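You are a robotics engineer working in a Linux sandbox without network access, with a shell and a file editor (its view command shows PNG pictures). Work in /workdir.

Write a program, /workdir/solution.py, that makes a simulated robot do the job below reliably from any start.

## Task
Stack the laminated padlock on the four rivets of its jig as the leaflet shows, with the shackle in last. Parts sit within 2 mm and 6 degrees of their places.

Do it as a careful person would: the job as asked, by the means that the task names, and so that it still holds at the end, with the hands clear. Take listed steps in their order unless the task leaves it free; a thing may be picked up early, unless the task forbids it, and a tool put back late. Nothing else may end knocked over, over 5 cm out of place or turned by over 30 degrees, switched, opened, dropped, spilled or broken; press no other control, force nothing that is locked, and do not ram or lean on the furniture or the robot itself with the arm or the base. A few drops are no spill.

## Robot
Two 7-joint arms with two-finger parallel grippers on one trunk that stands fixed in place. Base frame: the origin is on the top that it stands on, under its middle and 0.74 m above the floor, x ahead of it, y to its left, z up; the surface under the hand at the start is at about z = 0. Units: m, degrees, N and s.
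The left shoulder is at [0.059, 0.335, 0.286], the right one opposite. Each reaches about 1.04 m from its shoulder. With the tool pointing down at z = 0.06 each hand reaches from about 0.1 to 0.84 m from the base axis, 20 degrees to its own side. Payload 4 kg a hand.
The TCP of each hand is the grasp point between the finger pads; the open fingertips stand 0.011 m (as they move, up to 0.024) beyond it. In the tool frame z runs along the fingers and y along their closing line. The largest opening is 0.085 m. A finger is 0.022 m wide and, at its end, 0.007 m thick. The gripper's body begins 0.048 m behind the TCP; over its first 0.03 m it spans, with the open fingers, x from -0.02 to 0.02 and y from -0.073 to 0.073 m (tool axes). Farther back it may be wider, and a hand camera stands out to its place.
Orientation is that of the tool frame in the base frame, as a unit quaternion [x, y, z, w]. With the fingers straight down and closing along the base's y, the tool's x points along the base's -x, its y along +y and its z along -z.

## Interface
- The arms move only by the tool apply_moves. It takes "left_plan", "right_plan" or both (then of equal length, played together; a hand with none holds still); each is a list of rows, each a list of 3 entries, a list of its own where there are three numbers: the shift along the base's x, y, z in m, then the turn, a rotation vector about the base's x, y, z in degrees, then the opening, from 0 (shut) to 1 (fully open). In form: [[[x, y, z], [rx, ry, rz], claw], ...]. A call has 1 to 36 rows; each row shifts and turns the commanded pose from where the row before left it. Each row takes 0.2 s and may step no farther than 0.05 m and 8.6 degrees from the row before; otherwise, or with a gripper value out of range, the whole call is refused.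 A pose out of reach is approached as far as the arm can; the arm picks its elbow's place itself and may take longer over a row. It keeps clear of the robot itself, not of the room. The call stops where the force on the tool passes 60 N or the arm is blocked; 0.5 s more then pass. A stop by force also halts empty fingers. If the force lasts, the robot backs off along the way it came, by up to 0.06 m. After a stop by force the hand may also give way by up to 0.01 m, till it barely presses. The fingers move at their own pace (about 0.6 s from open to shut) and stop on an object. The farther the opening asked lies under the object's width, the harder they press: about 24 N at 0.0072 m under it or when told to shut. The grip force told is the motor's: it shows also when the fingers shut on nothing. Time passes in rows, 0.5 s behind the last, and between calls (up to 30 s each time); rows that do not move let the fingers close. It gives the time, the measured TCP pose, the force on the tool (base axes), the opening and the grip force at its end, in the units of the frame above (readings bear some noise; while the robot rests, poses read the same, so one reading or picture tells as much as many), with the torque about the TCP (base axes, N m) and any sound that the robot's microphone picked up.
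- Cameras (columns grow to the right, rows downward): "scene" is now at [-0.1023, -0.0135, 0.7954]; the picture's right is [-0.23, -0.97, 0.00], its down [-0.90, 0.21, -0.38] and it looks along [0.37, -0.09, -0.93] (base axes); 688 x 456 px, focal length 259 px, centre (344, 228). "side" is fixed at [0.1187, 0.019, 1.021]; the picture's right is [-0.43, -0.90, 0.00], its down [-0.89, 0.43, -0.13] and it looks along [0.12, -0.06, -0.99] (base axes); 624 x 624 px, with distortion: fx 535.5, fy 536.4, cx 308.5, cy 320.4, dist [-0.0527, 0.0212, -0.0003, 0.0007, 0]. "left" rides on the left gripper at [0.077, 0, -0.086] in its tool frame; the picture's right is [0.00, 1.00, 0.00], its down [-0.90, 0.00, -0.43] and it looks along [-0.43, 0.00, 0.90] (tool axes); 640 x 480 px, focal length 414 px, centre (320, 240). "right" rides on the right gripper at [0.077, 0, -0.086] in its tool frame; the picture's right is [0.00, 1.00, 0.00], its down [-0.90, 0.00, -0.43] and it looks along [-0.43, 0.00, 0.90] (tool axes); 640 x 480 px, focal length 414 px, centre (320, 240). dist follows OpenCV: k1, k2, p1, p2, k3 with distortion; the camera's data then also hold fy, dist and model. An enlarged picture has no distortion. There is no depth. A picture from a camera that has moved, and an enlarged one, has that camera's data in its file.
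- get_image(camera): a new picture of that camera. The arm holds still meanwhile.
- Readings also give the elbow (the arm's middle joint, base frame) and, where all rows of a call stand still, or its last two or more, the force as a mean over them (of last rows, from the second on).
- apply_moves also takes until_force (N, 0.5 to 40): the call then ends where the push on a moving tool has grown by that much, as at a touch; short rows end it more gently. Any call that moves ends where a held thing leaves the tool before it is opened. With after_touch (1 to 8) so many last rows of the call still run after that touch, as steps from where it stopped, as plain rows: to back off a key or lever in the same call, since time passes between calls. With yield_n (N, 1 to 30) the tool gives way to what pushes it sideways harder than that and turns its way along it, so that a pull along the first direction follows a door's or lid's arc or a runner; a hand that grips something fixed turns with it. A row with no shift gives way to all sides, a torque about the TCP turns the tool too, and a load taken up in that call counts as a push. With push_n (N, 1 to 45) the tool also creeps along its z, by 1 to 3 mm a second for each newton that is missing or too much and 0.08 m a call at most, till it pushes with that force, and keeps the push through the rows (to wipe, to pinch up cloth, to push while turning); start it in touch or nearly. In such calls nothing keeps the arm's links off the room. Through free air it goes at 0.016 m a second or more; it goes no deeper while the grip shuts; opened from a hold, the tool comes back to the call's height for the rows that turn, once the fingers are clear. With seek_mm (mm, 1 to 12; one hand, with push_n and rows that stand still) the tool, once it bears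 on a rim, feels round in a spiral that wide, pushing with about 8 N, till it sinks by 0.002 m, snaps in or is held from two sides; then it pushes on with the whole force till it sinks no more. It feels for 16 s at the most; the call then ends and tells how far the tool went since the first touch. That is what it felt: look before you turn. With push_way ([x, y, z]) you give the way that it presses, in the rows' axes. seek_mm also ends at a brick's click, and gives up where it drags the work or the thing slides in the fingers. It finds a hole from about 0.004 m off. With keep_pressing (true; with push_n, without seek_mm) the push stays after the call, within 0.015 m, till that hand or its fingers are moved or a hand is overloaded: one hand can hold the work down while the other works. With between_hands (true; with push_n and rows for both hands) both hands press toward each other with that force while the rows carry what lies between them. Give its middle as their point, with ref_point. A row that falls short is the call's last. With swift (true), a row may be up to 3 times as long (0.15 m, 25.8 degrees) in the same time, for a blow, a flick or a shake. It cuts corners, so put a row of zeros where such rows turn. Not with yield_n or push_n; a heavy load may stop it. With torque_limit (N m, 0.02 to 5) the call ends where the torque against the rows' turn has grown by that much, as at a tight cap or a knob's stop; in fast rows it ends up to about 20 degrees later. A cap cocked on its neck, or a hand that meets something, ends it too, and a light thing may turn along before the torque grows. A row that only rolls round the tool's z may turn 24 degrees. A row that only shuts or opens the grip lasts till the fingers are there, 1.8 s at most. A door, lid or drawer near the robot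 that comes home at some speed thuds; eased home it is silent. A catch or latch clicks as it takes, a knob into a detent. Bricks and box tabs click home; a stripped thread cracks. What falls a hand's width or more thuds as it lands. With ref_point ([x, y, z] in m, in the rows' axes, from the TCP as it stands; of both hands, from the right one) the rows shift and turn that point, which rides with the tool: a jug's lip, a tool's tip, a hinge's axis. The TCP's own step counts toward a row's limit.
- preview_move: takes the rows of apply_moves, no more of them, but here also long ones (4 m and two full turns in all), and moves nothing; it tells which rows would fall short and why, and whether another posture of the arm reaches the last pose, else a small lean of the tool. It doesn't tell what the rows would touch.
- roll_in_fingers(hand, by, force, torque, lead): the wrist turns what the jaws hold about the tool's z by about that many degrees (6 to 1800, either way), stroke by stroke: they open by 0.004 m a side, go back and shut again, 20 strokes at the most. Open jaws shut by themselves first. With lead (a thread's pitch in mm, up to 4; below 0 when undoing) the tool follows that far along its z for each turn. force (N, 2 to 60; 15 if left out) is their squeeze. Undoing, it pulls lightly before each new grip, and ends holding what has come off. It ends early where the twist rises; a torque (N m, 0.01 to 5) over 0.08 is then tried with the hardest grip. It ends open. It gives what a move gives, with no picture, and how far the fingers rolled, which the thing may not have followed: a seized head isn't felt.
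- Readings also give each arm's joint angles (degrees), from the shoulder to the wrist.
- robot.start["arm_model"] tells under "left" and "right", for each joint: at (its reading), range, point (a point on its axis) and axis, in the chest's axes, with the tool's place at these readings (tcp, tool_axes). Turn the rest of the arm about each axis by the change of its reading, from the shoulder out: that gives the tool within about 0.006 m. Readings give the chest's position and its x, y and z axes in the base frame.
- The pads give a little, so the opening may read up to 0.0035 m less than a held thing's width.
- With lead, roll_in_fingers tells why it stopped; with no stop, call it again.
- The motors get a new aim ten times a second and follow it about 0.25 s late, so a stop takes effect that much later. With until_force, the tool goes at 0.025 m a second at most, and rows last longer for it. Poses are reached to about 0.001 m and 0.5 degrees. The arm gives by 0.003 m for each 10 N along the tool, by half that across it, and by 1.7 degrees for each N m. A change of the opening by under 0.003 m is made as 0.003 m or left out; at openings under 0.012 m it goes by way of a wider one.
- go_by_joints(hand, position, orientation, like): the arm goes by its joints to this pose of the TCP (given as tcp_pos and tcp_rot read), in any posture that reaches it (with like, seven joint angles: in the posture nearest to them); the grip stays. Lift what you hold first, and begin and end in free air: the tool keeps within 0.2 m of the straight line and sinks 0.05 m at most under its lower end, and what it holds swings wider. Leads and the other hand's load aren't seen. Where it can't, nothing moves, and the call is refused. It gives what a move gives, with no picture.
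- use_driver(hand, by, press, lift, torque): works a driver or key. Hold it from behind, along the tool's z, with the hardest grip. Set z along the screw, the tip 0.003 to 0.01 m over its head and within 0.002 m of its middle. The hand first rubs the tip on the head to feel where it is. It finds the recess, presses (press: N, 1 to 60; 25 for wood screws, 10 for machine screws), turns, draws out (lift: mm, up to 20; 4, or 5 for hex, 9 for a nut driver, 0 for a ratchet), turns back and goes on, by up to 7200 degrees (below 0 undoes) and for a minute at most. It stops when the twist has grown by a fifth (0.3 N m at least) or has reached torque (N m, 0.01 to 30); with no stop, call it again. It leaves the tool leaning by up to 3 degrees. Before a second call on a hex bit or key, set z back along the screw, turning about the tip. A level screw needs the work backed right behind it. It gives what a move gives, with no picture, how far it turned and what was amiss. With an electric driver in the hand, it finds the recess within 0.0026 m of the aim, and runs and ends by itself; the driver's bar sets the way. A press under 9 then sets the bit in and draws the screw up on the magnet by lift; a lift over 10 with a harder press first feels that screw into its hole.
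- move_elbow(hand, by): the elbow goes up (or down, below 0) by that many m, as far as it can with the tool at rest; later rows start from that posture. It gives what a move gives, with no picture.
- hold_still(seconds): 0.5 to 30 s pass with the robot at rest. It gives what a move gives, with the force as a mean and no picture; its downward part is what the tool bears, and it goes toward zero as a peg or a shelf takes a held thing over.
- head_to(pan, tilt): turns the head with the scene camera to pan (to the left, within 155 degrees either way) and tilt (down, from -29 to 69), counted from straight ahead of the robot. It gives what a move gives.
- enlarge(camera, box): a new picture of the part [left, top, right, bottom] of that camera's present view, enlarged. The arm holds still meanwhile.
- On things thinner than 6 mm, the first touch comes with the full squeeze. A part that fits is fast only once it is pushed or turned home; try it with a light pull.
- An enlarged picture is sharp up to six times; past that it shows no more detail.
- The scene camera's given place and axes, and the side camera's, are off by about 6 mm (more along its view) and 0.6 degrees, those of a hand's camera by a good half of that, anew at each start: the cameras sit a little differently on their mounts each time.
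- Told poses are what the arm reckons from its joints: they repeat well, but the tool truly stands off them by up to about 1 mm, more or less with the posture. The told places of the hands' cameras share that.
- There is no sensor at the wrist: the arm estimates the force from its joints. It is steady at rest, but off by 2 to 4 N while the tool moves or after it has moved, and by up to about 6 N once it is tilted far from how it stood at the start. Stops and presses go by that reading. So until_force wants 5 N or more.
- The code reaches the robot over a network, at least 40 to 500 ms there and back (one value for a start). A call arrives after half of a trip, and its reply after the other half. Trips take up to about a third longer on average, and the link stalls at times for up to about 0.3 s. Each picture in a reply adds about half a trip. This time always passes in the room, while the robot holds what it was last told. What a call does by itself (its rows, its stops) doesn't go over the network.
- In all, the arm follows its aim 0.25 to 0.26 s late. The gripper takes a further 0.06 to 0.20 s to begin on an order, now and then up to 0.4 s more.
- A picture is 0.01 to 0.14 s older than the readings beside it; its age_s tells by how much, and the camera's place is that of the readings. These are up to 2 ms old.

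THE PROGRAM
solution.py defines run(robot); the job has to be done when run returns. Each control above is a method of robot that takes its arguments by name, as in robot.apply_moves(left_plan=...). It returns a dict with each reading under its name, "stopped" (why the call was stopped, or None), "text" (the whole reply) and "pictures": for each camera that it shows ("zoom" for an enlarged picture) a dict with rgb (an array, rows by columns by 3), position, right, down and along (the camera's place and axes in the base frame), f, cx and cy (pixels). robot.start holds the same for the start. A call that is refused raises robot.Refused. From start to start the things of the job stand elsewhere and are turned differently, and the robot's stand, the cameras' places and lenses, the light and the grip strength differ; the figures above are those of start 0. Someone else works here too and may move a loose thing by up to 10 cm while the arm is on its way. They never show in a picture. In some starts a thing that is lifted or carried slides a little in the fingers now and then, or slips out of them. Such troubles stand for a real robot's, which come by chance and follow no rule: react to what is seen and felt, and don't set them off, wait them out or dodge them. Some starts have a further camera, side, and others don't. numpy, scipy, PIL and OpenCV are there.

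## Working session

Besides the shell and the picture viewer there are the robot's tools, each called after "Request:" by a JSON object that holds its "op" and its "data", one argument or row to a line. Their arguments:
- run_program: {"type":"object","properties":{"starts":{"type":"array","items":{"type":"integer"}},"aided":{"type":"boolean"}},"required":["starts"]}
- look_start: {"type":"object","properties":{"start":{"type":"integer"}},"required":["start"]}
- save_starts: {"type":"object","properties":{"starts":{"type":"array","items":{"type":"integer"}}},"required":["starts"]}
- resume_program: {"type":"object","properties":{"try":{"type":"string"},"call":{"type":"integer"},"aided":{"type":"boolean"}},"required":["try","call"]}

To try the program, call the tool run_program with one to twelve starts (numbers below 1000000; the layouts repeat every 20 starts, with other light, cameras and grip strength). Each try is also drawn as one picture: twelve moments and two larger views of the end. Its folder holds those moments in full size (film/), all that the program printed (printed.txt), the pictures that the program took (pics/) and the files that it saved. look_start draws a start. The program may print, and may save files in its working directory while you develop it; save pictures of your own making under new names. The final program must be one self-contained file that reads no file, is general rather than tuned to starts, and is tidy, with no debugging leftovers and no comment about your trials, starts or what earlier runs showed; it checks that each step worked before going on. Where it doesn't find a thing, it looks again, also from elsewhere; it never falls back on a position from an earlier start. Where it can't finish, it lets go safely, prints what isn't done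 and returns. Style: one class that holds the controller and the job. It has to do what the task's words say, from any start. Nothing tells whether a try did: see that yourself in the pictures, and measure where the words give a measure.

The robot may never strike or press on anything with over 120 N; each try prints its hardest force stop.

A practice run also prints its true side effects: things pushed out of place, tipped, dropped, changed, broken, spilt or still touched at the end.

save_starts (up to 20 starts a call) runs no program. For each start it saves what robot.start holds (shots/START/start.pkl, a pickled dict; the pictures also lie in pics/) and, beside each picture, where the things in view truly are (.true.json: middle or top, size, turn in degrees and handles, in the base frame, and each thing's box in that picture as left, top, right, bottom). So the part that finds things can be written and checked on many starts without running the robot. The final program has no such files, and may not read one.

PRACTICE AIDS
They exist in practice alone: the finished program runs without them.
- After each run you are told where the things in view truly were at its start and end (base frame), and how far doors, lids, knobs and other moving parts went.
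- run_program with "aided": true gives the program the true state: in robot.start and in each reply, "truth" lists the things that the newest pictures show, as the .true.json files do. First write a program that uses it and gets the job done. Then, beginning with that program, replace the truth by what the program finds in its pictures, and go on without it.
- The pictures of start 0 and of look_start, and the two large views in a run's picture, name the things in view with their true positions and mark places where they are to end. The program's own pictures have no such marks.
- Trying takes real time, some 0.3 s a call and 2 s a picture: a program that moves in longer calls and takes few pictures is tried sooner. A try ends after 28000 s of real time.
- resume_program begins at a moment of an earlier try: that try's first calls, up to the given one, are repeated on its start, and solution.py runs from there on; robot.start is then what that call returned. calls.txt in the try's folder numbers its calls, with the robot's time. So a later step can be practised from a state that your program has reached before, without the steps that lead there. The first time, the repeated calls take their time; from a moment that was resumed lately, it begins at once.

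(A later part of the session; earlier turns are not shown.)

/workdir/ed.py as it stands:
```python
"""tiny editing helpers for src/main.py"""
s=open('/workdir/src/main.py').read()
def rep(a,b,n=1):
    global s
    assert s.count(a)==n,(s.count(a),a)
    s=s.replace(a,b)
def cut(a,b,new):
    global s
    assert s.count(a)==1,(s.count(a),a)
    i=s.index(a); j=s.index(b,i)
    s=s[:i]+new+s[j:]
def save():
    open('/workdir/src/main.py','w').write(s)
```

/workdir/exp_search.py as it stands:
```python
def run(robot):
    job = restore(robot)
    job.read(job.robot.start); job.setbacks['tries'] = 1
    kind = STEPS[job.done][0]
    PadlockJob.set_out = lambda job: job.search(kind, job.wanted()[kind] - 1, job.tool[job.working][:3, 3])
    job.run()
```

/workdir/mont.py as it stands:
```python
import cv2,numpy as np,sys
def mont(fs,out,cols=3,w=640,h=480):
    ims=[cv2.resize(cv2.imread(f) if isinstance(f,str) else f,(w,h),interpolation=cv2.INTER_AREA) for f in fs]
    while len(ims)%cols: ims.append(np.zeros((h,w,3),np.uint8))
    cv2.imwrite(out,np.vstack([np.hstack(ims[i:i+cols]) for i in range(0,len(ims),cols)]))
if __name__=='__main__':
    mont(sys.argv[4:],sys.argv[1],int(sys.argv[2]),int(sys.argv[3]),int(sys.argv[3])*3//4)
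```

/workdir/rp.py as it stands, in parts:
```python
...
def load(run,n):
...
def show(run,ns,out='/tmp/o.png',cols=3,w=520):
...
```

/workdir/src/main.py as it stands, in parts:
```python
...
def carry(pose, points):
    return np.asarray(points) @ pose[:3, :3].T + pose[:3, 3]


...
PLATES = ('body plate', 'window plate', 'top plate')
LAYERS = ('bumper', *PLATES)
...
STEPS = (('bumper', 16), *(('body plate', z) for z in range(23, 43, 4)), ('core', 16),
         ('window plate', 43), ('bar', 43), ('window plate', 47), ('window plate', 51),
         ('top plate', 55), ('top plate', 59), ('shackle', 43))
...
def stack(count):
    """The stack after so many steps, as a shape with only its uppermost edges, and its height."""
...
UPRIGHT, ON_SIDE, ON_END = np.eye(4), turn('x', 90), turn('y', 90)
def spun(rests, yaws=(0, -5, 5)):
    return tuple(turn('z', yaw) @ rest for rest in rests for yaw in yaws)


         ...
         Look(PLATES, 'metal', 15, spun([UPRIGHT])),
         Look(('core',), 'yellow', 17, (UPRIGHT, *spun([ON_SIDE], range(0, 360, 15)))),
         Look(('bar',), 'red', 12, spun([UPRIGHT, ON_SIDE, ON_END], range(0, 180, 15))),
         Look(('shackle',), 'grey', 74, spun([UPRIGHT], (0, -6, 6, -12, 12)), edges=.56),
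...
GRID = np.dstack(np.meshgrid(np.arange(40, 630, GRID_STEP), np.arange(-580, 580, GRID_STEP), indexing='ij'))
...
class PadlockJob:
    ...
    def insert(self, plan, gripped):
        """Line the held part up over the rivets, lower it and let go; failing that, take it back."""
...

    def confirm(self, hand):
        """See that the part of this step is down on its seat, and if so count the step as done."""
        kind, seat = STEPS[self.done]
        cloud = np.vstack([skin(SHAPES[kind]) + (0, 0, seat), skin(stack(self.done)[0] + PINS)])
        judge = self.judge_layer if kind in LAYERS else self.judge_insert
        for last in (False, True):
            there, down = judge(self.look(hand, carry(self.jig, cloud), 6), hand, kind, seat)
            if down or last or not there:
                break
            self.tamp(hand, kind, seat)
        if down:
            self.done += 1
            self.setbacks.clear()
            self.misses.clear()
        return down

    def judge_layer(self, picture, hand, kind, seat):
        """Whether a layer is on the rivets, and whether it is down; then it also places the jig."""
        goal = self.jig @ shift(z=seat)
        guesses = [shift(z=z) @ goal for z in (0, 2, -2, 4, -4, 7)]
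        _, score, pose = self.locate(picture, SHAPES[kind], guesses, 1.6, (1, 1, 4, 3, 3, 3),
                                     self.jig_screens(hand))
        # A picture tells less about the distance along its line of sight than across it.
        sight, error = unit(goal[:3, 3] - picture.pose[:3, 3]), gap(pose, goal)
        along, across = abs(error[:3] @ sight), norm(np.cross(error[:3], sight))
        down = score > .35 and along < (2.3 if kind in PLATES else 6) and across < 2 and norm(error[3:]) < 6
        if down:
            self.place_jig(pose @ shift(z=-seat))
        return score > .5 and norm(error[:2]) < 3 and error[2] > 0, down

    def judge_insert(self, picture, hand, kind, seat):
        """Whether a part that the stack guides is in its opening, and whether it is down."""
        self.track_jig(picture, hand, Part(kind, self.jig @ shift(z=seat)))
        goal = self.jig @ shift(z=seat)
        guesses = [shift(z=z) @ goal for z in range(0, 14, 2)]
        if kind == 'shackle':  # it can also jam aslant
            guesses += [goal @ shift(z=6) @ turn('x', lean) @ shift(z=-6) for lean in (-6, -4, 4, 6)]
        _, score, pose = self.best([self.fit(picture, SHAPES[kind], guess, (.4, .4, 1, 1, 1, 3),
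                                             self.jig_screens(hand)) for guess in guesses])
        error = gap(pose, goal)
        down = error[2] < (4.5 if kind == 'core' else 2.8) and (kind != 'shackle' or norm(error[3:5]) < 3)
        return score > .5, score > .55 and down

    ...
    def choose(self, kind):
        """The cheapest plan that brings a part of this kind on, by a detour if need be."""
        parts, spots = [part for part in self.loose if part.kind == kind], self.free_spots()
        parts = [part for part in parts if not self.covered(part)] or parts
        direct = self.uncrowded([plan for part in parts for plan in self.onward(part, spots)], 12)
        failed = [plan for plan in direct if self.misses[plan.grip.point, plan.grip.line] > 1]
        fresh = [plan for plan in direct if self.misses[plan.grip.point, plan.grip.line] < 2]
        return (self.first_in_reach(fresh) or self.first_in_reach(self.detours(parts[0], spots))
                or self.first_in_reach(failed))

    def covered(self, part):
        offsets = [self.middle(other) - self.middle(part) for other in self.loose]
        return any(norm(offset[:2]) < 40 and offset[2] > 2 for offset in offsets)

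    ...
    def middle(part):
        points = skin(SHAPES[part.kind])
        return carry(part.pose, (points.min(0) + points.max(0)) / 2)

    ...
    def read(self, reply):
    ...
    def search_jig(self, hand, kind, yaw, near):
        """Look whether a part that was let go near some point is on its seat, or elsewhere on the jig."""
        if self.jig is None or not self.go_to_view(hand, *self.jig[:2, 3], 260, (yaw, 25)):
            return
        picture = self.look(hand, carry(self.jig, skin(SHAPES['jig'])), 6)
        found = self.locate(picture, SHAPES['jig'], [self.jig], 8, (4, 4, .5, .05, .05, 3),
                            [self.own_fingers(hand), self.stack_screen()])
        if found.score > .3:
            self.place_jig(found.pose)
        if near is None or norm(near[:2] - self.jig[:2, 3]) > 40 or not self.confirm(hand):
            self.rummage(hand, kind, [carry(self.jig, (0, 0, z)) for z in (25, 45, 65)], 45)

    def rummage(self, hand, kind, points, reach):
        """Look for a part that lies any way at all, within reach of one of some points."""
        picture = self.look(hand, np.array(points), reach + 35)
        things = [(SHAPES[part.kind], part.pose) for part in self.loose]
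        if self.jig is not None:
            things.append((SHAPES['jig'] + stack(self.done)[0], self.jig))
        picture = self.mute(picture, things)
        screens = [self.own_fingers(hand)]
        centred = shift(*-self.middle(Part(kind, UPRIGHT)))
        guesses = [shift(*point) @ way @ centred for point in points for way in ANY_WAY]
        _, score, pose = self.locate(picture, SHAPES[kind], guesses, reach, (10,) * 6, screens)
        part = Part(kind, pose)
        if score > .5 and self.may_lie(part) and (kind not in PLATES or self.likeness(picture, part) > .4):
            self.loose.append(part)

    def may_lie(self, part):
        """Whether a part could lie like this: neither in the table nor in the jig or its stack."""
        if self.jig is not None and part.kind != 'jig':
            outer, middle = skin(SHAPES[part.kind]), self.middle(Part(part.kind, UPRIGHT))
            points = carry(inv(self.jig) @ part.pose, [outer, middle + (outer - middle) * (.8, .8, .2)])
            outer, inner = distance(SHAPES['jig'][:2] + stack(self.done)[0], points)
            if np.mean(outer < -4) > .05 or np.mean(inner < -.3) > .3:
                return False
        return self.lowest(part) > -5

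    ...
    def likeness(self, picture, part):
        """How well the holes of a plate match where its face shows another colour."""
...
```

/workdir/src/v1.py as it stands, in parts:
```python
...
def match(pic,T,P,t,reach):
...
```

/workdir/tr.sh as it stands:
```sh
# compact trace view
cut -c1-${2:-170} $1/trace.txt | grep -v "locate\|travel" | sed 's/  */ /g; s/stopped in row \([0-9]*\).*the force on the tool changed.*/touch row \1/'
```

```bash
cd /workdir && echo == 224; cut -c1-150 runs/044_start224/trace.txt | sed 's/  */ /g' | grep -v "ok False\|ELBOW\|travel" | awk '/LOST window plate/{f=1} f' | head -40; echo == 222; sh tr.sh runs/044_start222 140 | grep -v "ok False\|ELBOW" | awk '/LOST body plate/{f=1} f' | head -75
```

```text
== 224
LOST window plate after 5.9s, moved [ 28.5 -306.9 113.6], to jig [ -0. -0.6 145.3]
 set_down False
 insert None
 scan right (None,) [366.2 12. 220. ] missing {'window plate': 1} leaflet [473.4 36. 0. -1.5 -63. -0. ] mount [[-1.77, -3.34, 1.6, 0.15, -0
 scan right (None,) [426.2 80.9 268.9] missing {'window plate': 1} leaflet [473.5 36. 0. -1.5 -63. -0. ] mount [[-1.77, -3.34, 1.6, 0.15, -0
 scan right (None,) [326.1 -58.5 269.5] missing {'window plate': 1} leaflet [473.5 36. 0. -1.5 -63. -0. ] mount [[-1.77, -3.34, 1.6, 0.15, -0
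 locate p68 jig 0.61/192 [335. 21.1 0.5 90.2 0. 0. ] d0 [-0.1 0.8 0.4 -0. 0. -0.2]
 locate p69 window plate 0.84/143 [335.2 20.8 47.9 90.5 0. 0.1] d0 [ 0.2 -0.3 -3.6 -0. 0.1 0.3]
 confirm False
 locate p70 window plate 0.65/129 [319.2 20.7 23.2 90.9 -1.7 48. ] d0 [-15.8 1.7 -2.3 103.2 103.6 41.5]
 rummage p70 window plate missing {'window plate': 1} [ 373.6 -185.4 9. 86.7 0. 0.1]
 locate p71 jig 0.43/67 [335.3 21.1 0.8 90.3 -0. -0. ] d0 [ 0.4 0.1 0.3 0. -0. 0.1]
 locate p72 window plate 0.57/101 [334.3 22.3 50.9 91.2 -1.8 -0.7] d0 [-1.1 1.2 -0.9 1.8 -0.7 0.9]
 confirm True
ADD window plate 51 True t=439.1 cpu=123
 plan top plate [242.3 225.1 17. ] right (0, 0, 2) [1 0 0] w64 t0 s0 cost 0.6 final True yaw 4>1 ok True
 locate p73 plain 0.92/217 [242.4 226.8 16.2 94.4 0. -0. ] d0 [ 0.1 1.7 -0.8 0. -0. 0. ]
 recognise p73 top plate 0.85 [242.1 226.9 16.9 94.4 0. -0. ]
 move right t=449.5 ok [-0.1 -0.5 0.1 0. 0. -0. ] F [2.1, 0.7, 0.8] w 74.8 
 squeeze t=451.1 w 64.0 force 18.2
 pick [ -0.1 -0. 14.6 90. -0. 180. ] w 64.0 jig [334.9 23.9 -0.1 91.2 0. 0. ]
 locate p74 plain 0.39/15 [335.2 20.9 -0. 90.5 -0. 0. ] d0 [ 0.3 -3.1 0. 0. 0. -0.6]
 measure [ -0.8 0. 14.9 89.9 -0.1 179.3] w 64.0 jig [335.2 20.9 -0. 90.5 0. 0. ]
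 locate p75 plain 0.45/33 [335.7 21.2 0.3 90.5 -0. -0. ] d0 [ 0.5 0.3 0.4 0. -0. -0.1]
 measure [ -0.8 0. 14.9 89.9 -0.1 179.3] w 64.0 jig [335.7 21.2 0.3 90.5 0. 0. ]
 move right t=460.4 ok [ 0.6 -0.4 -0.3 -0.1 -0.2 0.2] F [-0.8, 1.5, -0.8] w 64.0 
 lower True
 locate p76 top plate 0.95/188 [335.9 21.3 55.1 90.5 -0.1 -0.3] d0 [ 0.2 0.1 -0.2 0.1 -0.3 0.1]
 confirm True
 insert None
ADD top plate 55 True t=462.8 cpu=126
 plan top plate [379.3 329.7 9. ] right (0, 0, 2) [1 0 0] w64 t10 s0 cost 5.7 final True yaw 4>1 ok True
 locate p77 plain 0.91/208 [378.4 331.3 16.7 94.5 -0. -0. ] d0 [-1. 1.6 7.7 0. -0. 0.1]
 recognise p77 top plate 0.90 [378.2 331.3 17. 94.5 -0. -0. ]
 move right t=473.2 ok [-0.2 0. 0. -0.2 -0.1 0.1] F [0.7, 0.1, 0.4] w 75.2 
 squeeze t=474.8 w 64.0 force 18.8
 pick [ 0.1 0. 16.4 90.1 0.2 -169.9] w 64.0 jig [336.2 21.4 0.1 90.5 0. 0. ]
 locate p78 plain 0.62/104 [335.9 21. -0.2 90.5 -0. 0. ] d0 [-0.3 -0.4 -0.4 0. 0. -0.1]
 measure [ -0.4 0. 16.7 90.1 0.1 -170.4] w 64.0 jig [335.9 21. -0.2 90.5 0. 0. ]
 move right t=482.9 ok [-0.3 0.2 1.2 0.2 -0.1 -0.2] F [1.0, -0.1, 2.4] w 64.0 
== 222
LOST body plate after 6.2s, moved [ -53.2 -233. 113.9], to jig [ -0.4 -1. 145.4]
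 set_down False
 insert None
 scan left (None,) [317.4 -32.2 219.5] missing {'body plate': 1} leaflet [414. -84.2 0. -0.5 -63. -0. ] mount [[-2.23, 1.48, 2.18, 0
 scan left (None,) [376.4 46.6 269.8] missing {'body plate': 1} leaflet [414. -84.2 0. -0.5 -63. -0. ] mount [[-2.23, 1.48, 2.18, 0
 scan left (None,) [ 277.3 -101.9 269.4] missing {'body plate': 1} leaflet [414. -84.2 0. -0.5 -63. -0. ] mount [[-2.23, 1.48, 2.18
 confirm False
 rummage p36 body plate missing {'body plate': 1} [ 277.3 -263.4 9. 112.2 0. -0. ]
 confirm False
 rummage p39 body plate missing {'body plate': 1} [ 277.3 -263.4 9. 112.2 0. -0. ]
 scan left ('body plate',) [318.2 -32.1 219. ] missing {'body plate': 1} leaflet [414. -84.2 0. -0.5 -63. -0. ] mount [[-2.23, 1.48,
 scan left ('body plate',) [376. 46.9 269.9] missing {'body plate': 1} leaflet [414. -84.2 0. -0.5 -63. -0. ] mount [[-2.23, 1.48,
 scan left ('body plate',) [ 277.1 -102.5 269. ] missing {'body plate': 1} leaflet [414. -84.2 0. -0.5 -63. -0. ] mount [[-2.23, 1.
 scan left (None,) [365.7 358.2 339.7] missing {'body plate': 1} leaflet [415. -85.8 0. 0. -63. 0. ] mount [[-2.23, 1.48, 2.18, 0
 scan left (None,) [378.1 105.8 339.7] missing {'body plate': 1} leaflet [413.7 -84.2 0. -0.5 -63. -0. ] mount [[-2.23, 1.48, 2.18, 0
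 scan left (None,) [297.7 216.2 269.4] missing {'body plate': 1} leaflet [413.7 -84.2 0. -0.5 -63. -0. ] mount [[-2.23, 1.48, 2.18, 0
 scan left (None,) [443.3 222.2 269.5] missing {'body plate': 1} leaflet [413.5 -84.9 0. -0.5 -63. -0. ] mount [[-2.23, 1.48, 2.18, 0
 scan left (None,) [427.8 451.5 269.9] missing {'body plate': 1} leaflet [413.5 -84.9 0. -0.5 -63. -0. ] mount [[-2.23, 1.48, 2.18, 0
 scan left (None,) [331.6 8.3 269.3] missing {'body plate': 1} leaflet [413.5 -84.9 0. -0.5 -63. -0. ] mount [[-2.23, 1.48, 2.18, 0
 scan left (None,) [331.4 441.6 269.9] missing {'body plate': 1} leaflet [413.5 -84.9 0. -0.5 -63. -0. ] mount [[-2.23, 1.48, 2.18, 0
 scan left (None,) [211.9 110. 269.4] missing {'body plate': 1} leaflet [413.5 -84.9 0. -0.5 -63. -0. ] mount [[-2.23, 1.48, 2.18, 0
 scan right (None,) [ 366. -357.8 339.4] missing {'body plate': 1} leaflet [413.5 -84.9 0. -0.5 -63. -0. ] mount [[1.37, 1.34, -8.6
 scan right (None,) [ 377.6 -105.6 339.2] missing {'body plate': 1} leaflet [413.6 -84.9 0. -0.5 -63. -0. ] mount [[1.37, 1.34, -8.6
 scan right (None,) [ 298.1 -216.5 269. ] missing {'body plate': 1} leaflet [413.6 -84.9 0. -0.5 -63. -0. ] mount [[1.37, 1.34, -8.6
 scan right (None,) [ 442.6 -222.4 269.2] missing {'body plate': 1} leaflet [413.5 -84.9 0. -0.5 -63. -0. ] mount [[1.37, 1.34, -8.6
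 scan right (None,) [ 428.8 -450.5 269.7] missing {'body plate': 1} leaflet [413.5 -84.9 0. -0.5 -63. -0. ] mount [[1.37, 1.34, -8.6
 scan right (None,) [331.5 -8.8 269.4] missing {'body plate': 1} leaflet [413.5 -84.9 0. -0.5 -63. -0. ] mount [[1.37, 1.34, -8.68, 
 scan right (None,) [ 330. -441.1 269.5] missing {'body plate': 1} leaflet [413.5 -84.9 0. -0.5 -63. -0. ] mount [[1.37, 1.34, -8.6
 scan right (None,) [ 211.8 -109.9 270.1] missing {'body plate': 1} leaflet [413.5 -84.9 0. -0.5 -63. -0. ] mount [[1.37, 1.34, -8.6
 confirm False
 rummage p61 body plate missing {'body plate': 1} [ 277.3 -263.4 9. 112.2 0. -0. ]
 confirm False
 rummage p64 body plate missing {} [301.2 -8.1 22.6 84. 0.1 -0.5]
ADD body plate 23 False t=348.6 cpu=308
 plan body plate [301.2 -8.1 22.6] left (-18, 0, 2) [0 1 0] w34 t0 s-6 cost 9.4 final True yaw 84>90 ok True
 recognise p65 body plate 0.61 [301.1 -7.9 22.5 84.4 -3. -7. ]
 pick None w 45.1 jig [286.1 -30.9 -0.1 89.7 0. 0. ]
ADD body plate 23 False t=383.4 cpu=312
 plan body plate [262.4 107.1 9. ] left (0, 0, 2) [0 1 0] w34 t10 s0 cost 9.9 final True yaw 89>90 ok True
 recognise p66 body plate 0.78 [264.2 106.8 17. 89.2 0. 0. ]
 move left t=394.5 ok [ 0.2 -0.3 0.7 -0.1 0.2 0.1] F [-0.3, 0.4, 0.7] w 45.1 
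 squeeze t=396.1 w 33.9 force 36.0
 pick [ 0.1 -0. 22.6 -179.9 -9.9 179.8] w 33.9 jig [286.1 -30.9 -0.1 89.7 0. 0. ]
 measure [ -0.3 0.1 22.4 179.7 -9.9 179.8] w 33.9 jig [285.8 -31.1 0.3 89.6 0. 0. ]
 move left t=407.1 SHORT [ 0. 0.4 6.5 0.1 -0.1 0.2] F [-2.5, 1.2, 2.3] w 33.9 stopped in row 26 (left hand): the force on the tool c
 move left t=409.1 SHORT [ 0.2 0.4 6.5 -0.2 -0. 0.2] F [-0.2, 0.8, 0.5] w 33.9 stopped in row 4 (left hand): the force on the tool ch
 lower False
 measure [ -0.2 0.1 22.3 179.9 -10.1 179.8] w 33.9 jig [285.7 -31.1 -0.2 89.6 0. 0. ]
 move left t=417.7 SHORT [ 0. 0.3 7.1 0.3 0.2 -0.3] F [-1.3, -0.6, 1.3] w 33.9 stopped in row 27 (left hand): the force on the tool 
 move left t=419.3 ok [ 0.2 0.4 6.3 -0.3 -0.5 0.3] F [-2.4, 5.7, 13.4] w 33.9 
 lower False
 measure [ -0.4 0. 22.5 179.9 -10. 179.8] w 33.9 jig [286. -31. -0.3 89.5 0. 0. ]
 measure [ -0.6 0. 22.8 179.8 -9.8 179.9] w 33.9 jig [285.8 -31.2 -0.3 89.5 0. 0. ]
 move left t=429.5 SHORT [ 0. 0.2 7.3 -0.1 0. 0.2] F [-1.6, 0.8, 1.6] w 33.9 stopped in row 26 (left hand): the force on the tool c
 move left t=431.5 SHORT [-0.3 -0.2 6.8 0.4 -0.5 0.3] F [-1.4, -1.1, 3.2] w 33.9 stopped in row 4 (left hand): the force on the tool c
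 lower False
 measure [ -0.7 0. 22.9 179.8 -9.6 179.9] w 33.9 jig [285.7 -31. -0.4 89.3 0. 0. ]
 move left t=436.2 SHORT [-0.3 -0.2 45.7 0.3 0.1 -0. ] F [-0.1, -0.3, 0.9] w 33.9 stopped in row 8 (left hand): the force on the tool c
 move left t=438.0 SHORT [ 0. -0.5 45.6 0.3 0.1 -0. ] F [-0.3, -0.6, 2.0] w 33.9 stopped in row 5 (left hand): the force on the tool c
 lower False
 measure [ -0.4 0.1 22.4 179.9 -10.1 179.7] w 33.9 jig [285.8 -31.1 -0.5 89.5 0. 0. ]
 move left t=445.9 SHORT [ 0.5 0.4 7.2 -0.3 -0.2 -0.3] F [0.3, -0.2, 2.1] w 33.9 stopped in row 27 (left hand): the force on the tool c
 move left t=448.0 SHORT [ 0.6 0.3 7.1 -0.1 -0.5 0. ] F [-1.6, -0.7, 1.8] w 33.9 stopped in row 4 (left hand): the force on the tool c
 lower False
 measure [ -0.4 0.1 22.5 179.8 -10. 179.8] w 33.9 jig [285.6 -31. -1. 89.3 0. 0. ]
 move left t=456.6 SHORT [-0.7 0.2 8.1 -0.2 0.3 0.3] F [-1.0, 0.5, 1.8] w 33.9 stopped in row 26 (left hand): the force on the tool c
 move left t=458.5 SHORT [-0.8 0.1 8. -0.2 -0.2 0.3] F [-0.9, 1.7, 2.0] w 33.9 stopped in row 5 (left hand): the force on the tool ch
 lower False
 measure [ -0.6 0. 22.9 179.9 -9.8 179.8] w 33.9 jig [285.9 -31.2 -1.1 89.2 0. 0. ]
 move left t=467.0 SHORT [ 0. -0.5 8. 0.2 0. -0.1] F [0.7, -0.4, 1.7] w 33.9 stopped in row 26 (left hand): the force on the tool c
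 move left t=469.1 SHORT [ 0. -0.4 7.8 -0. -0.2 0.2] F [0.5, -0.4, 2.8] w 33.9 stopped in row 5 (left hand): the force on the tool ch
 lower False
 measure [ -0.5 0. 22.6 179.9 -10. 179.8] w 33.9 jig [285.9 -30.8 -0.7 89.1 0. 0. ]
 move left t=473.8 SHORT [ 0.3 -0.1 45.7 -0. 0.3 -0.2] F [1.1, -0.4, 1.2] w 33.9 stopped in row 7 (left hand): the force on the tool ch
 move left t=475.6 SHORT [ 0.4 -0.1 45.7 -0. 0.3 -0.2] F [0.1, -0.1, 1.3] w 33.9 stopped in row 5 (left hand): the force on the tool ch
```

Request:
{"op": "run_program", "data": {
  "starts": [510]
}}

```text
start 510: the program ran to its end; ended at 511 s after 246 calls; force stops 0; side effects: none; picture: runs/045_start510/film.png
truly, at the start (base frame, m): blue bumper middle [0.192, -0.188, 0.021], turned -94.0 degrees; silver body plate middle [0.193, 0.111, 0.019], turned -88.0 degrees; silver body plate middle [0.333, 0.21, 0.019], turned -88.0 degrees; silver body plate middle [0.186, 0.299, 0.019], turned -88.0 degrees; silver body plate middle [0.265, 0.114, 0.019], turned -88.0 degrees; silver body plate middle [0.261, 0.208, 0.019], turned -88.0 degrees; black window plate middle [0.337, 0.116, 0.019], turned -88.0 degrees; black window plate middle [0.258, 0.302, 0.019], turned -88.0 degrees; black window plate middle [0.264, -0.193, 0.019], turned -94.0 degrees; gold top plate middle [0.19, 0.205, 0.019], turned -88.0 degrees; gold top plate middle [0.33, 0.304, 0.019], turned -88.0 degrees; brass lock core middle [0.221, -0.444, 0.017], turned 10.0 degrees; red locking bar middle [0.221, -0.286, 0.015], turned -116.0 degrees; loose shackle middle [0.333, -0.234, 0.045], turned -94.0 degrees; laminated padlock leaflet middle [0.509, -0.08, 0.133], turned -88.0 degrees;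 padlock parts board middle [0.261, -0.229, 0.012], turned -94.0 degrees
truly, at the end (base frame, m): blue bumper middle [0.286, -0.03, 0.02], turned -90.0 degrees; silver body plate middle [0.286, -0.03, 0.033], turned -90.0 degrees; silver body plate middle [0.286, -0.03, 0.041], turned -90.0 degrees; silver body plate middle [0.286, -0.03, 0.029], turned -90.0 degrees; silver body plate middle [0.286, -0.03, 0.025], turned -90.0 degrees; silver body plate middle [0.286, -0.03, 0.037], turned -90.0 degrees; black window plate middle [0.285, -0.03, 0.045], turned -90.0 degrees; black window plate middle [0.285, -0.03, 0.053], turned -89.0 degrees; black window plate middle [0.286, -0.03, 0.049], turned -90.0 degrees; gold top plate middle [0.286, -0.03, 0.061], turned -90.0 degrees; gold top plate middle [0.286, -0.03, 0.057], turned -90.0 degrees; brass lock core middle [0.286, -0.03, 0.033], turned 122.0 degrees; red locking bar middle [0.286, -0.03, 0.049], turned -90.0 degrees; loose shackle middle [0.286, -0.03, 0.079], turned -89.0 degrees; padlock parts board middle [0.263, -0.232, 0.012], turned -93.0 degrees; plate board middle [0.261, 0.208, 0.009], turned -88.0 degrees
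The padlock is stacked.
```

```bash
cd /workdir && grep -n "recognise.* bar" runs/044_start225/trace.txt | head -4; grep -l . /dev/null; n=$(grep -m1 "recognise.* bar" runs/044_start225/trace.txt | sed 's/.*recognise p\([0-9]*\).*/\1/'); python3 mont.py /tmp/m.png 4 480 runs/044_start225/p001.png runs/044_start225/p$(printf %03d $n).png runs/044_start225/p088.png runs/044_start225/p100.png runs/044_start224/p065.png runs/044_start224/p066.png runs/044_start224/p069.png runs/044_start224/p072.png runs/044_start222/p031.png runs/044_start222/p035.png runs/044_start222/p036.png runs/044_start222/p065.png; sh tr.sh runs/044_start225 120 | head -32 | cut -c1-100
```

```text
43:    recognise p15 bar 0.45 [379.8 583.7  22.5  89.9  -0.   90. ]
46:    recognise p16 bar 0.52 [365.8 585.7  20.9   4.7   8.4 117.1]
354:    recognise p87 bar 0.30 [346.9 595.7   5.5  -0.   -0.   90. ]
359:    recognise p89 bar 0.60 [397.6 580.   23.3  -0.    0.1  93.3]
 straighten True
 straighten True
 recognise p2 body plate 0.78 [215.3 200.2 16.9 97.6 -0. -0. ]
 recognise p3 body plate 0.73 [299.2 116.6 17. 97.7 -0. -0. ]
 recognise p4 body plate 0.83 [370.4 126.1 17. 97.7 -0. -0. ]
 recognise p5 top plate 0.70 [358.1 217.1 9. 97.5 0. 0. ]
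 recognise p6 window plate 0.80 [286.7 209.6 17. 97.6 0. -0. ]
 recognise p7 body plate 0.17 [349.6 585. 8. -0.1 -0.2 28.1]
 recognise p8 body plate 0.19 [219.2 170.4 17. 97.5 -0. -0. ]
 recognise p9 top plate 0.10 [373.7 102.1 17. 97.6 0. 0. ]
 recognise p10 body plate 0.15 [294. 142.3 9. 97.6 -0. -0. ]
 recognise p11 core 0.27 [312.7 571.5 7.9 89.9 -0. -90. ]
 recognise p12 core 0.26 [380.2 570. 16.9 90. -0. 90. ]
 recognise p13 core 0.26 [348.1 571.5 7.9 90. 0. 90. ]
 recognise p14 core 0.22 [363.2 571.5 7.9 90. -0. 90. ]
 recognise p15 bar 0.45 [379.8 583.7 22.5 89.9 -0. 90. ]
 recognise p16 bar 0.52 [365.8 585.7 20.9 4.7 8.4 117.1]
 recognise p17 shackle 0.05 [391.3 573.9 9. 150.2 0. -0. ]
 recognise p18 shackle 0.34 [422.4 96.5 8.7 99.4 -22.2 -4.8]
 recognise p19 shackle 0.29 [344.5 598.3 5. 4.3 7.6 29.9]
 recognise p20 shackle 0.25 [371.2 548.4 27. 168.6 20.2 33.4]
 scan left (None,) [365.7 357.7 339.2] missing {'bumper': 1, 'body plate': 2, 'core': 1, 'window pla
 recognise p22 jig 0.51 [ 335.2 -129.2 0.1 90. -0. -0. ]
 recognise p23 body plate 0.71 [311.8 23.1 17. 97.5 -0. 0. ]
 recognise p24 body plate 0.76 [240.4 13.5 17. 97.6 -0. -0. ]
 recognise p25 top plate 0.76 [227.9 106.9 17. 97.6 -0. -0. ]
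 recognise p26 window plate 0.86 [383.2 32.4 17. 97.6 -0. -0. ]
 recognise p27 shackle 0.09 [ 309.6 -278. 9. 140.3 -0. -0. ]
 scan left (None,) [377.8 105.3 338.7] missing {'bumper': 1, 'core': 1, 'window plate': 1, 'shackle'
 recognise p29 bumper 0.92 [ 229.7 -321.4 17. 91.5 -0. 0. ]
 recognise p30 window plate 0.83 [ 301.7 -319.6 17. 91.3 -0. 0. ]
 recognise p31 core 0.84 [ 454.5 -465.7 -0. 0.1 -0. -0. ]
```

View /tmp/m.png

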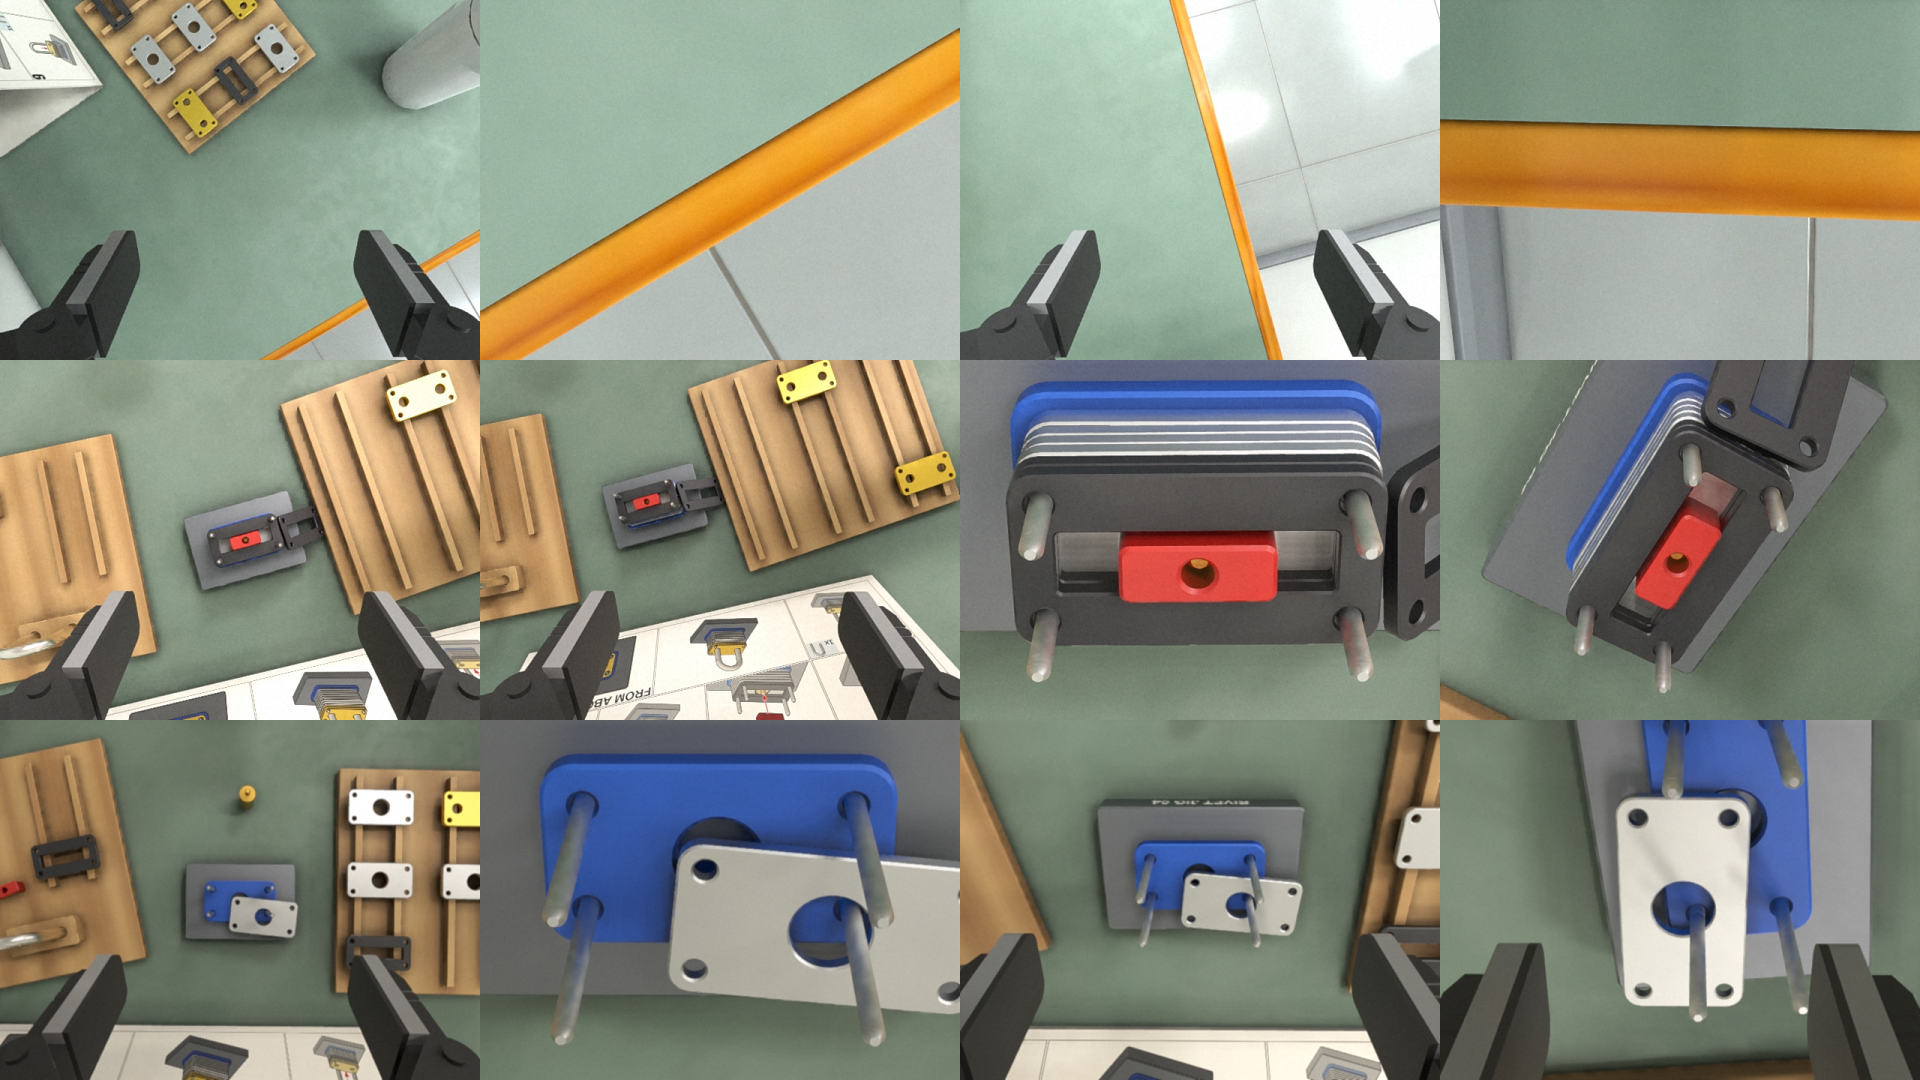

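```bash
cd /workdir && cat rp.py; python3 - <<'E'
import glob,re,collections,numpy as np
S=collections.defaultdict(list); C=collections.defaultdict(list)
for f in glob.glob('runs/03[34]*/trace.txt')+glob.glob('runs/044*/trace.txt')+glob.glob('runs/02[89]*/trace.txt'):
    L=open(f).read().split('\n'); survey=True
    for i,l in enumerate(L):
        if l.startswith('  plan'): survey=False
        m=re.match(r'\s+recognise p\d+ ([a-z ]+) ([\d.]+)',l)
        if m and survey: S[m[1]].append(float(m[2]))
        if l.startswith('  confirm True'):
            for k in L[i-1:i-3:-1]:
                m=re.match(r'\s+locate p\d+ ([a-z ]+) ([\d.]+)',k)
                if m and m[1]!='plain': C[m[1]].append(float(m[2])); break
for k,v in S.items():
    print('survey',k,np.histogram(v,np.r_[0,np.arange(.3,1.01,.05)])[0])
print('bins', np.r_[0,np.arange(.3,1.0,.05)].round(2))
for k,v in C.items(): print('confirm',k,len(v),np.percentile(v,[0,2,10,50]).round(2))
E
grep -h "locate p3[5-9]\|locate p6[0-4]" runs/044_start222/trace.txt | sed 's/  */ /g' | cut -c1-90
```

```text
"""offline replay helpers"""
import sys,pickle,cv2,numpy as np,importlib
sys.path.insert(0,'/workdir/src')
import main as M
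from main import *
np.set_printoptions(precision=2,suppress=True,linewidth=200)
def ps(T): return np.r_[T[:3,3],Rotation.from_matrix(T[:3,:3]).as_euler('ZYX',degrees=True)]
def load(run,n):
    d=pickle.load(open(f'{run}/p{n:03d}.pkl','rb'))
    rgb=cv2.imread(f'{run}/p{n:03d}.png')[:,:,::-1].copy()
    job=PadlockJob.__new__(PadlockJob); job.__dict__.update(d['state'])
    job.loose=[Part(*p) for p in job.loose]; job.paper=np.empty((0,2)); job.carried=None; job.__dict__.setdefault("block",None)
    job.bare=np.zeros(GRID.shape[:2],bool)
    for k in range(n,0,-1):
        b=pickle.load(open(f'{run}/p{k:03d}.pkl','rb'))['state'].get('bare')
        if b is not None:
            if b.size*8>=job.bare.size>b.size*8-8: job.bare=np.unpackbits(b)[:job.bare.size].reshape(job.bare.shape)>0
            break
    return job,Picture(rgb,d['pose'],d['focal'],d['centre'],{}),d
def unscreen(sc):
    out=[]
    for s,T in sc:
        out.append((tuple(Prism(*p[:8],tuple(Prism(*h) for h in p[8])) if len(p)==9 else Bow(*p) for p in s),T))
    return out
def draw(job,pic,shape,pose,screens=(),img=None,col=(0,255,0)):
    img=pic.rgb[:,:,::-1].copy() if img is None else img
    p,t=job.visible_edges(pic,shape,pose,screens)
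    for u in job.project(pic,carry(pose,p)):
        cv2.circle(img,tuple(int(round(v)) for v in u),1,col,-1)
    return img
def show(run,ns,out='/tmp/o.png',cols=3,w=520):
    ims=[]
    for n in ns:
        job,pic,d=load(run,n); img=pic.rgb[:,:,::-1].copy(); best={}
        for c in d['calls']:
            k='plate' if c['kind'] in PLATES else c['kind']
            if k not in best or c['result'][1]>best[k]['result'][1]: best[k]=c
        txt=f'p{n}'
        for i,c in enumerate(best.values()):
            if c['kind']=='pads': continue
            draw(job,pic._replace(pose=c['cam']),SHAPES[c['kind']],c['result'][0],unscreen(c['screens']),img,[(0,255,0),(255,0,255),(0,255,255)][i%3])
            txt+=f" {c['kind']} {c['result'][1]:.2f}"
        cv2.putText(img,txt,(5,22),0,.7,(255,255,255),4);cv2.putText(img,txt,(5,22),0,.7,(0,0,0),2)
        ims.append(cv2.resize(img,(w,w*3//4),interpolation=cv2.INTER_AREA))
    cols=min(cols,len(ims))
    while len(ims)%cols: ims.append(0*ims[0])
    cv2.imwrite(out,np.vstack([np.hstack(ims[i:i+cols]) for i in range(0,len(ims),cols)]))
if __name__=='__main__':
    show(sys.argv[1],[int(a) for a in sys.argv[2:]])
survey body plate [68  0  0  0  0  0  8 13 31 38 34 31 15  0  0]
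survey top plate [26  0  0  0  0  0  0  2 16 11 13 18  6  2  0]
survey window plate [ 5  0  0  0  0  0  3 12  9 13  7 25 27  6  0]
survey shackle [119  13   6   1   0   0   2   4   3   6   5   7   7   0   0]
survey jig [ 0  2  1  3 12 11  5  0  0  0  0  0  0  0  0]
survey core [11  0  0  0  1  0  0  0  0  1  6 18  7  0  0]
survey bumper [ 0  0  0  0  0  1  1  0  0  0  1  0 15 16  0]
survey bar [ 0  0  0  0  1  1  0  0  0  0  1  0  2 11 19]
bins [0.   0.3  0.35 0.4  0.45 0.5  0.55 0.6  0.65 0.7  0.75 0.8  0.85 0.9
 0.95]
confirm bumper 34 [0.84 0.87 0.88 0.92]
confirm body plate 169 [0.75 0.79 0.87 0.93]
confirm window plate 88 [0.57 0.64 0.74 0.83]
confirm top plate 58 [0.78 0.85 0.91 0.93]
 locate p35 body plate 0.40/15 [284.3 -31.6 17.9 89.8 0.4 0.2] d0 [-0.9 -0.8 -5.7 -0.4 0.2
 locate p36 body plate 0.48/61 [300.6 -8.6 23.2 84.1 0.2 -1.2] d0 [15.4 24.3 -2.4 70.9 64.
 locate p37 jig 0.54/186 [285.2 -31.4 0.9 89.6 0. -0. ] d0 [ 0. -0.5 0.3 -0. -0. -0.3]
 locate p38 body plate 0.36/4 [282.9 -30.3 20. 90. -0.6 -6.5] d0 [-2.3 1. -4. 0.5 -6.5 0.3
 locate p39 body plate 0.49/63 [299.8 -9.5 24.8 83.7 1. 0.5] d0 [14.6 23.9 -1.1 71.8 65.5 
 locate p60 body plate 0.34/-3 [282.3 -30. 22.6 90.1 -0.5 1.6] d0 [-2.8 0.9 -0.9 0.5 1.6 0
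 locate p61 body plate 0.69/96 [335.1 -50.8 87.7 126.2 -30.1 33.5] d0 [ 50. -17.9 62.2 88.
 locate p62 jig 0.58/226 [286.1 -30.9 -0.1 89.7 -0. -0. ] d0 [ 1. 0. -0.6 0. -0. 0. ]
 locate p63 body plate 0.32/-8 [288.5 -32.6 18.6 90. -1.2 0.3] d0 [ 2.4 -1.8 -4.3 1.2 0.3 
 locate p64 body plate 0.62/109 [301.2 -8.1 22.6 84. 0.1 -0.5] d0 [15.1 24.8 -2.2 71.6 64.
```

```bash
cd /workdir && cat > /tmp/e.py <<'E'
import sys; sys.path.insert(0,'/workdir')
from ed import *
rep("(UPRIGHT, *spun([ON_SIDE], range(0, 360, 15)))),","(UPRIGHT, *spun([ON_SIDE], range(0, 360, 15))), edges=.55),")
rep("spun([UPRIGHT, ON_SIDE, ON_END], range(0, 180, 15))),","spun([UPRIGHT, ON_SIDE, ON_END], range(0, 180, 15)), edges=.62),")
rep("""        parts = [part for part in parts if not self.covered(part)] or parts
""","""        in_the_way = [part for part in parts if norm(self.middle(part)[:2] - self.jig[:2, 3]) < 70]
        parts = in_the_way or [part for part in parts if not self.covered(part)] or parts
""")
rep("""        if score > .5 and self.may_lie(part) and (kind not in PLATES or self.likeness(picture, part) > .4):
""","""        seen = score > .45 and self.likeness(picture, part) > .4 if kind in PLATES else score > .5
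        if seen and self.may_lie(part):
""")
rep('''        """Whether a part could lie like this: neither in the table nor in the jig or its stack."""
''','''        """Whether a part could lie like this: on the table, and not in the jig or its stack."""
        y = self.middle(part)[1]
        if abs(y) > 450 and self.bare[:, np.sign(y) * GRID[0, :, 1] > abs(y) + 10].sum() < 100:
            return False
''')
rep("    def confirm(self, hand):\n","    def confirm(self, hand, least=.35):\n")
rep("carry(self.jig, cloud), 6), hand, kind, seat)","carry(self.jig, cloud), 6), hand, kind, seat, least)")
rep("def judge_layer(self, picture, hand, kind, seat):","def judge_layer(self, picture, hand, kind, seat, least):")
rep("def judge_insert(self, picture, hand, kind, seat):","def judge_insert(self, picture, hand, kind, seat, least):")
rep("        down = score > .35 and along < (2.3 if kind in PLATES else 6) and across < 2 and norm(error[3:]) < 6\n",
"        down = along < (2.3 if kind in PLATES else 6) and across < 2 and norm(error[3:]) < 6\n        down = down and score > least\n")
rep("return score > .5, score > .55 and down","return score > max(least, .5), down and score > max(least, .55)")
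rep("return score > .5 and norm(error[:2]) < 3 and error[2] > 0, down","return score > max(least, .5) and norm(error[:2]) < 3 and error[2] > 0, down")
rep("or not self.confirm(hand):","or not self.confirm(hand, .68):")
save()
E
python3 /tmp/e.py; cat > b_test.py <<'E'
from rp import *
import glob
for r in sorted(glob.glob('runs/044*'))+sorted(glob.glob('runs/034*')):
    n=len(glob.glob(r+'/p*.pkl')); job,pic,d=load(r,n)
    c=job.bare.sum(0); y=GRID[0,:,1]
    print(r, y[c>10][[0,-1]], y[c>0][[0,-1]], c[-24::3], c[:24:3])
# insert scores in real confirms
import re
for r in sorted(glob.glob('runs/044*'))+sorted(glob.glob('runs/033*'))[:5]:
    out=[]
    for n in range(1,len(glob.glob(r+'/p*.pkl'))):
        a=pickle.load(open(f'{r}/p{n:03d}.pkl','rb'))['state']['done']; b=pickle.load(open(f'{r}/p{n+1:03d}.pkl','rb'))['state']['done']
        if b>a and STEPS[a][0] not in LAYERS:
            job,pic,d=load(r,n); kind,seat=STEPS[a]
            out.append((kind,[l for l in np.arange(.5,1,.04).round(2) if job.judge_insert(pic,d['hand'],kind,seat,l)[1]][-1:]))
    print(r,[(k,float(v[0]) if v else None) for k,v in out])
E
python3 b_test.py
```

```text
runs/044_start220 [-580.   579.5] [-580.   579.5] [205 198 190 183 174 167 160 152] [190 207 221 235 249 258 266 274]
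runs/044_start221 [-580.   579.5] [-580.   579.5] [277 264 252 240 228 214 202 190] [155 163 169 178 185 193 199 207]
runs/044_start222 [-580.   579.5] [-580.   579.5] [353 353 355 355 356 357 358 358] [355 355 354 353 353 352 352 351]
runs/044_start223 [-580.   579.5] [-580.   579.5] [185 178 172 163 155 147 141 133] [130 136 145 152 160 167 175 183]
runs/044_start224 [-580.   579.5] [-580.   579.5] [187 180 172 165 156 150 143 134] [143 150 157 164 173 179 188 195]
runs/044_start225 [-580.  569.] [-580.  569.] [371 370 368 366 364 363   0   0] [352 356 359 363 367 370 374 376]
runs/044_start226 [-580.   579.5] [-580.   579.5] [212 205 195 189 181 172 166 158] [151 159 166 174 181 189 197 204]
runs/044_start227 [-580.   579.5] [-580.   579.5] [201 193 186 178 170 161 154 147] [226 235 245 254 262 272 280 289]
runs/034_start210 [-580.   579.5] [-580.   579.5] [354 355 356 357 357 359 359 360] [372 371 369 367 366 365 362 360]
runs/034_start212 [-580.   579.5] [-580.   579.5] [350 351 352 352 353 353 355 355] [362 362 360 360 359 359 357 357]
runs/034_start213 [-580.   579.5] [-580.   579.5] [191 184 174 168 161 152 145 138] [157 166 172 180 188 195 202 210]
runs/034_start215 [-580.   579.5] [-580.   579.5] [217 208 199 189 180 168 154 140] [293 295 296 298 297 302 317 327]
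runs/034_start216 [-580.   579.5] [-580.   579.5] [213 205 199 191 184 177 168 161] [143 151 158 166 173 180 188 197]
runs/034_start219 [-580.   579.5] [-580.   579.5] [178 169 161 153 146 139 130 122] [133 140 149 156 164 171 179 187]
runs/044_start220 [('core', 0.78), ('bar', 0.94)]
runs/044_start221 [('core', 0.74), ('bar', 0.94)]
runs/044_start222 []
runs/044_start223 [('core', 0.78), ('bar', 0.82)]
runs/044_start224 [('core', 0.78), ('bar', 0.7)]
runs/044_start225 [('core', 0.78)]
runs/044_start226 [('core', 0.86), ('bar', 0.86)]
runs/044_start227 [('core', 0.78), ('bar', 0.86)]
runs/033_start403 [('core', 0.86), ('bar', 0.9)]
runs/033_start406 [('core', 0.74), ('bar', 0.9)]
runs/033_start412 [('core', 0.82), ('bar', 0.82)]
runs/033_start413 [('core', 0.7), ('bar', 0.86)]
runs/033_start414 [('core', 0.78), ('bar', 0.82)]
```

```bash
cd /workdir && cat > /tmp/e.py <<'E'
import sys; sys.path.insert(0,'/workdir')
from ed import *
rep("carry(self.jig, cloud), 6), hand, kind, seat, least)","carry(self.jig, cloud), 6), hand, kind, seat)")
rep("judge = self.judge_layer if kind in LAYERS","judge = partial(self.judge_layer, least) if kind in LAYERS")
rep("def judge_layer(self, picture, hand, kind, seat, least):","def judge_layer(self, least, picture, hand, kind, seat):")
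rep("def judge_insert(self, picture, hand, kind, seat, least):","def judge_insert(self, picture, hand, kind, seat):")
rep("return score > max(least, .5), down and score > max(least, .55)","return score > .5, score > .55 and down")
rep('''        """See that the part of this step is down on its seat, and if so count the step as done."""
''','''        """See that the part of this step is down on its seat, and if so count the step as done.

        A layer looks much like the one under it, so at least some share of its edges must show.
        """
''')
rep("""        down = along < (2.3 if kind in PLATES else 6) and across < 2 and norm(error[3:]) < 6
        down = down and score > least
""","""        down = (score > least and along < (2.3 if kind in PLATES else 6)
                and across < 2 and norm(error[3:]) < 6)
""")
save()
E
python3 /tmp/e.py; awk 'length>110' src/main.py; grep -n "get_image\|enlarge" runs/044_start222/calls.txt | sed -n 31p;  grep -n "get_image\|enlarge" runs/044_start224/calls.txt | sed -n 64,65p; grep -n "LOST" -B3 runs/044_start222/trace.txt | grep -o "p[0-9]* " | head -3; ls runs/044_start224/pics | wc -l; python3 - <<'E'
import pickle
for r,ns in (('runs/044_start222',range(29,33)),('runs/044_start224',range(62,66))):
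    print([(n,'bare' in pickle.load(open(f'{r}/p{n:03d}.pkl','rb'))['state']) for n in ns])
E
python3 resume.py runs/044_start222 31 exp_search.py
```

```text
60:60 116.9 s get_image
200:200 378.2 s enlarge
208:208 397.1 s get_image
204
[(29, False), (30, False), (31, True), (32, True)]
[(62, False), (63, False), (64, False), (65, True)]
60 116.9 s get_image
```

Request:
{"op": "resume_program", "data": {
  "try": "runs/044_start222",
  "call": 60,
  "aided": true
}}

```text
start 222: the program ran to its end; ended at 605 s after 151 calls; force stops 0; side effects: none; picture: runs/046_start222/film.png
truly, at the start (base frame, m): blue bumper middle [0.172, -0.218, 0.021], turned -78.0 degrees; silver body plate middle [0.192, 0.108, 0.019], turned -91.0 degrees; silver body plate middle [0.337, 0.2, 0.019], turned -91.0 degrees; silver body plate middle [0.195, 0.296, 0.019], turned -91.0 degrees; silver body plate middle [0.264, 0.107, 0.019], turned -91.0 degrees; silver body plate middle [0.265, 0.201, 0.019], turned -91.0 degrees; black window plate middle [0.336, 0.106, 0.019], turned -91.0 degrees; black window plate middle [0.267, 0.295, 0.019], turned -91.0 degrees; black window plate middle [0.243, -0.203, 0.019], turned -78.0 degrees; gold top plate middle [0.193, 0.202, 0.019], turned -91.0 degrees; gold top plate middle [0.339, 0.294, 0.019], turned -91.0 degrees; brass lock core middle [0.182, -0.024, 0.017], turned -130.0 degrees; red locking bar middle [0.276, -0.262, 0.015], turned 112.0 degrees; loose shackle middle [0.321, -0.223, 0.045], turned -78.0 degrees; laminated padlock leaflet middle [0.511, -0.086, 0.133], turned -90.0 degrees; padlock parts board middle [0.25, -0.238, 0.012], turned -78.0 degrees
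truly, at the end (base frame, m): blue bumper middle [0.285, -0.03, 0.02], turned -90.0 degrees; silver body plate middle [0.285, -0.029, 0.033], turned -90.0 degrees; silver body plate middle [0.301, -0.008, 0.025], turned -96.0 degrees; silver body plate middle [0.285, -0.03, 0.041], turned -90.0 degrees; silver body plate middle [0.285, -0.029, 0.029], turned -90.0 degrees; silver body plate middle [0.285, -0.03, 0.037], turned -90.0 degrees; black window plate middle [0.336, 0.106, 0.019], turned -91.0 degrees; black window plate middle [0.267, 0.295, 0.019], turned -91.0 degrees; black window plate middle [0.243, -0.203, 0.019], turned -78.0 degrees; gold top plate middle [0.193, 0.202, 0.019], turned -91.0 degrees; gold top plate middle [0.339, 0.294, 0.019], turned -91.0 degrees; brass lock core middle [0.182, -0.024, 0.017], turned -130.0 degrees; red locking bar middle [0.276, -0.262, 0.015], turned 112.0 degrees; loose shackle middle [0.321, -0.223, 0.045], turned -78.0 degrees; padlock parts board middle [0.25, -0.238, 0.012], turned -78.0 degrees; plate board middle [0.265, 0.201, 0.009], turned -91.0 degrees
Stopped: no body plate was found. Not stacked: body plate, core, window plate, bar, window plate, window plate, top plate, top plate, shackle
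```

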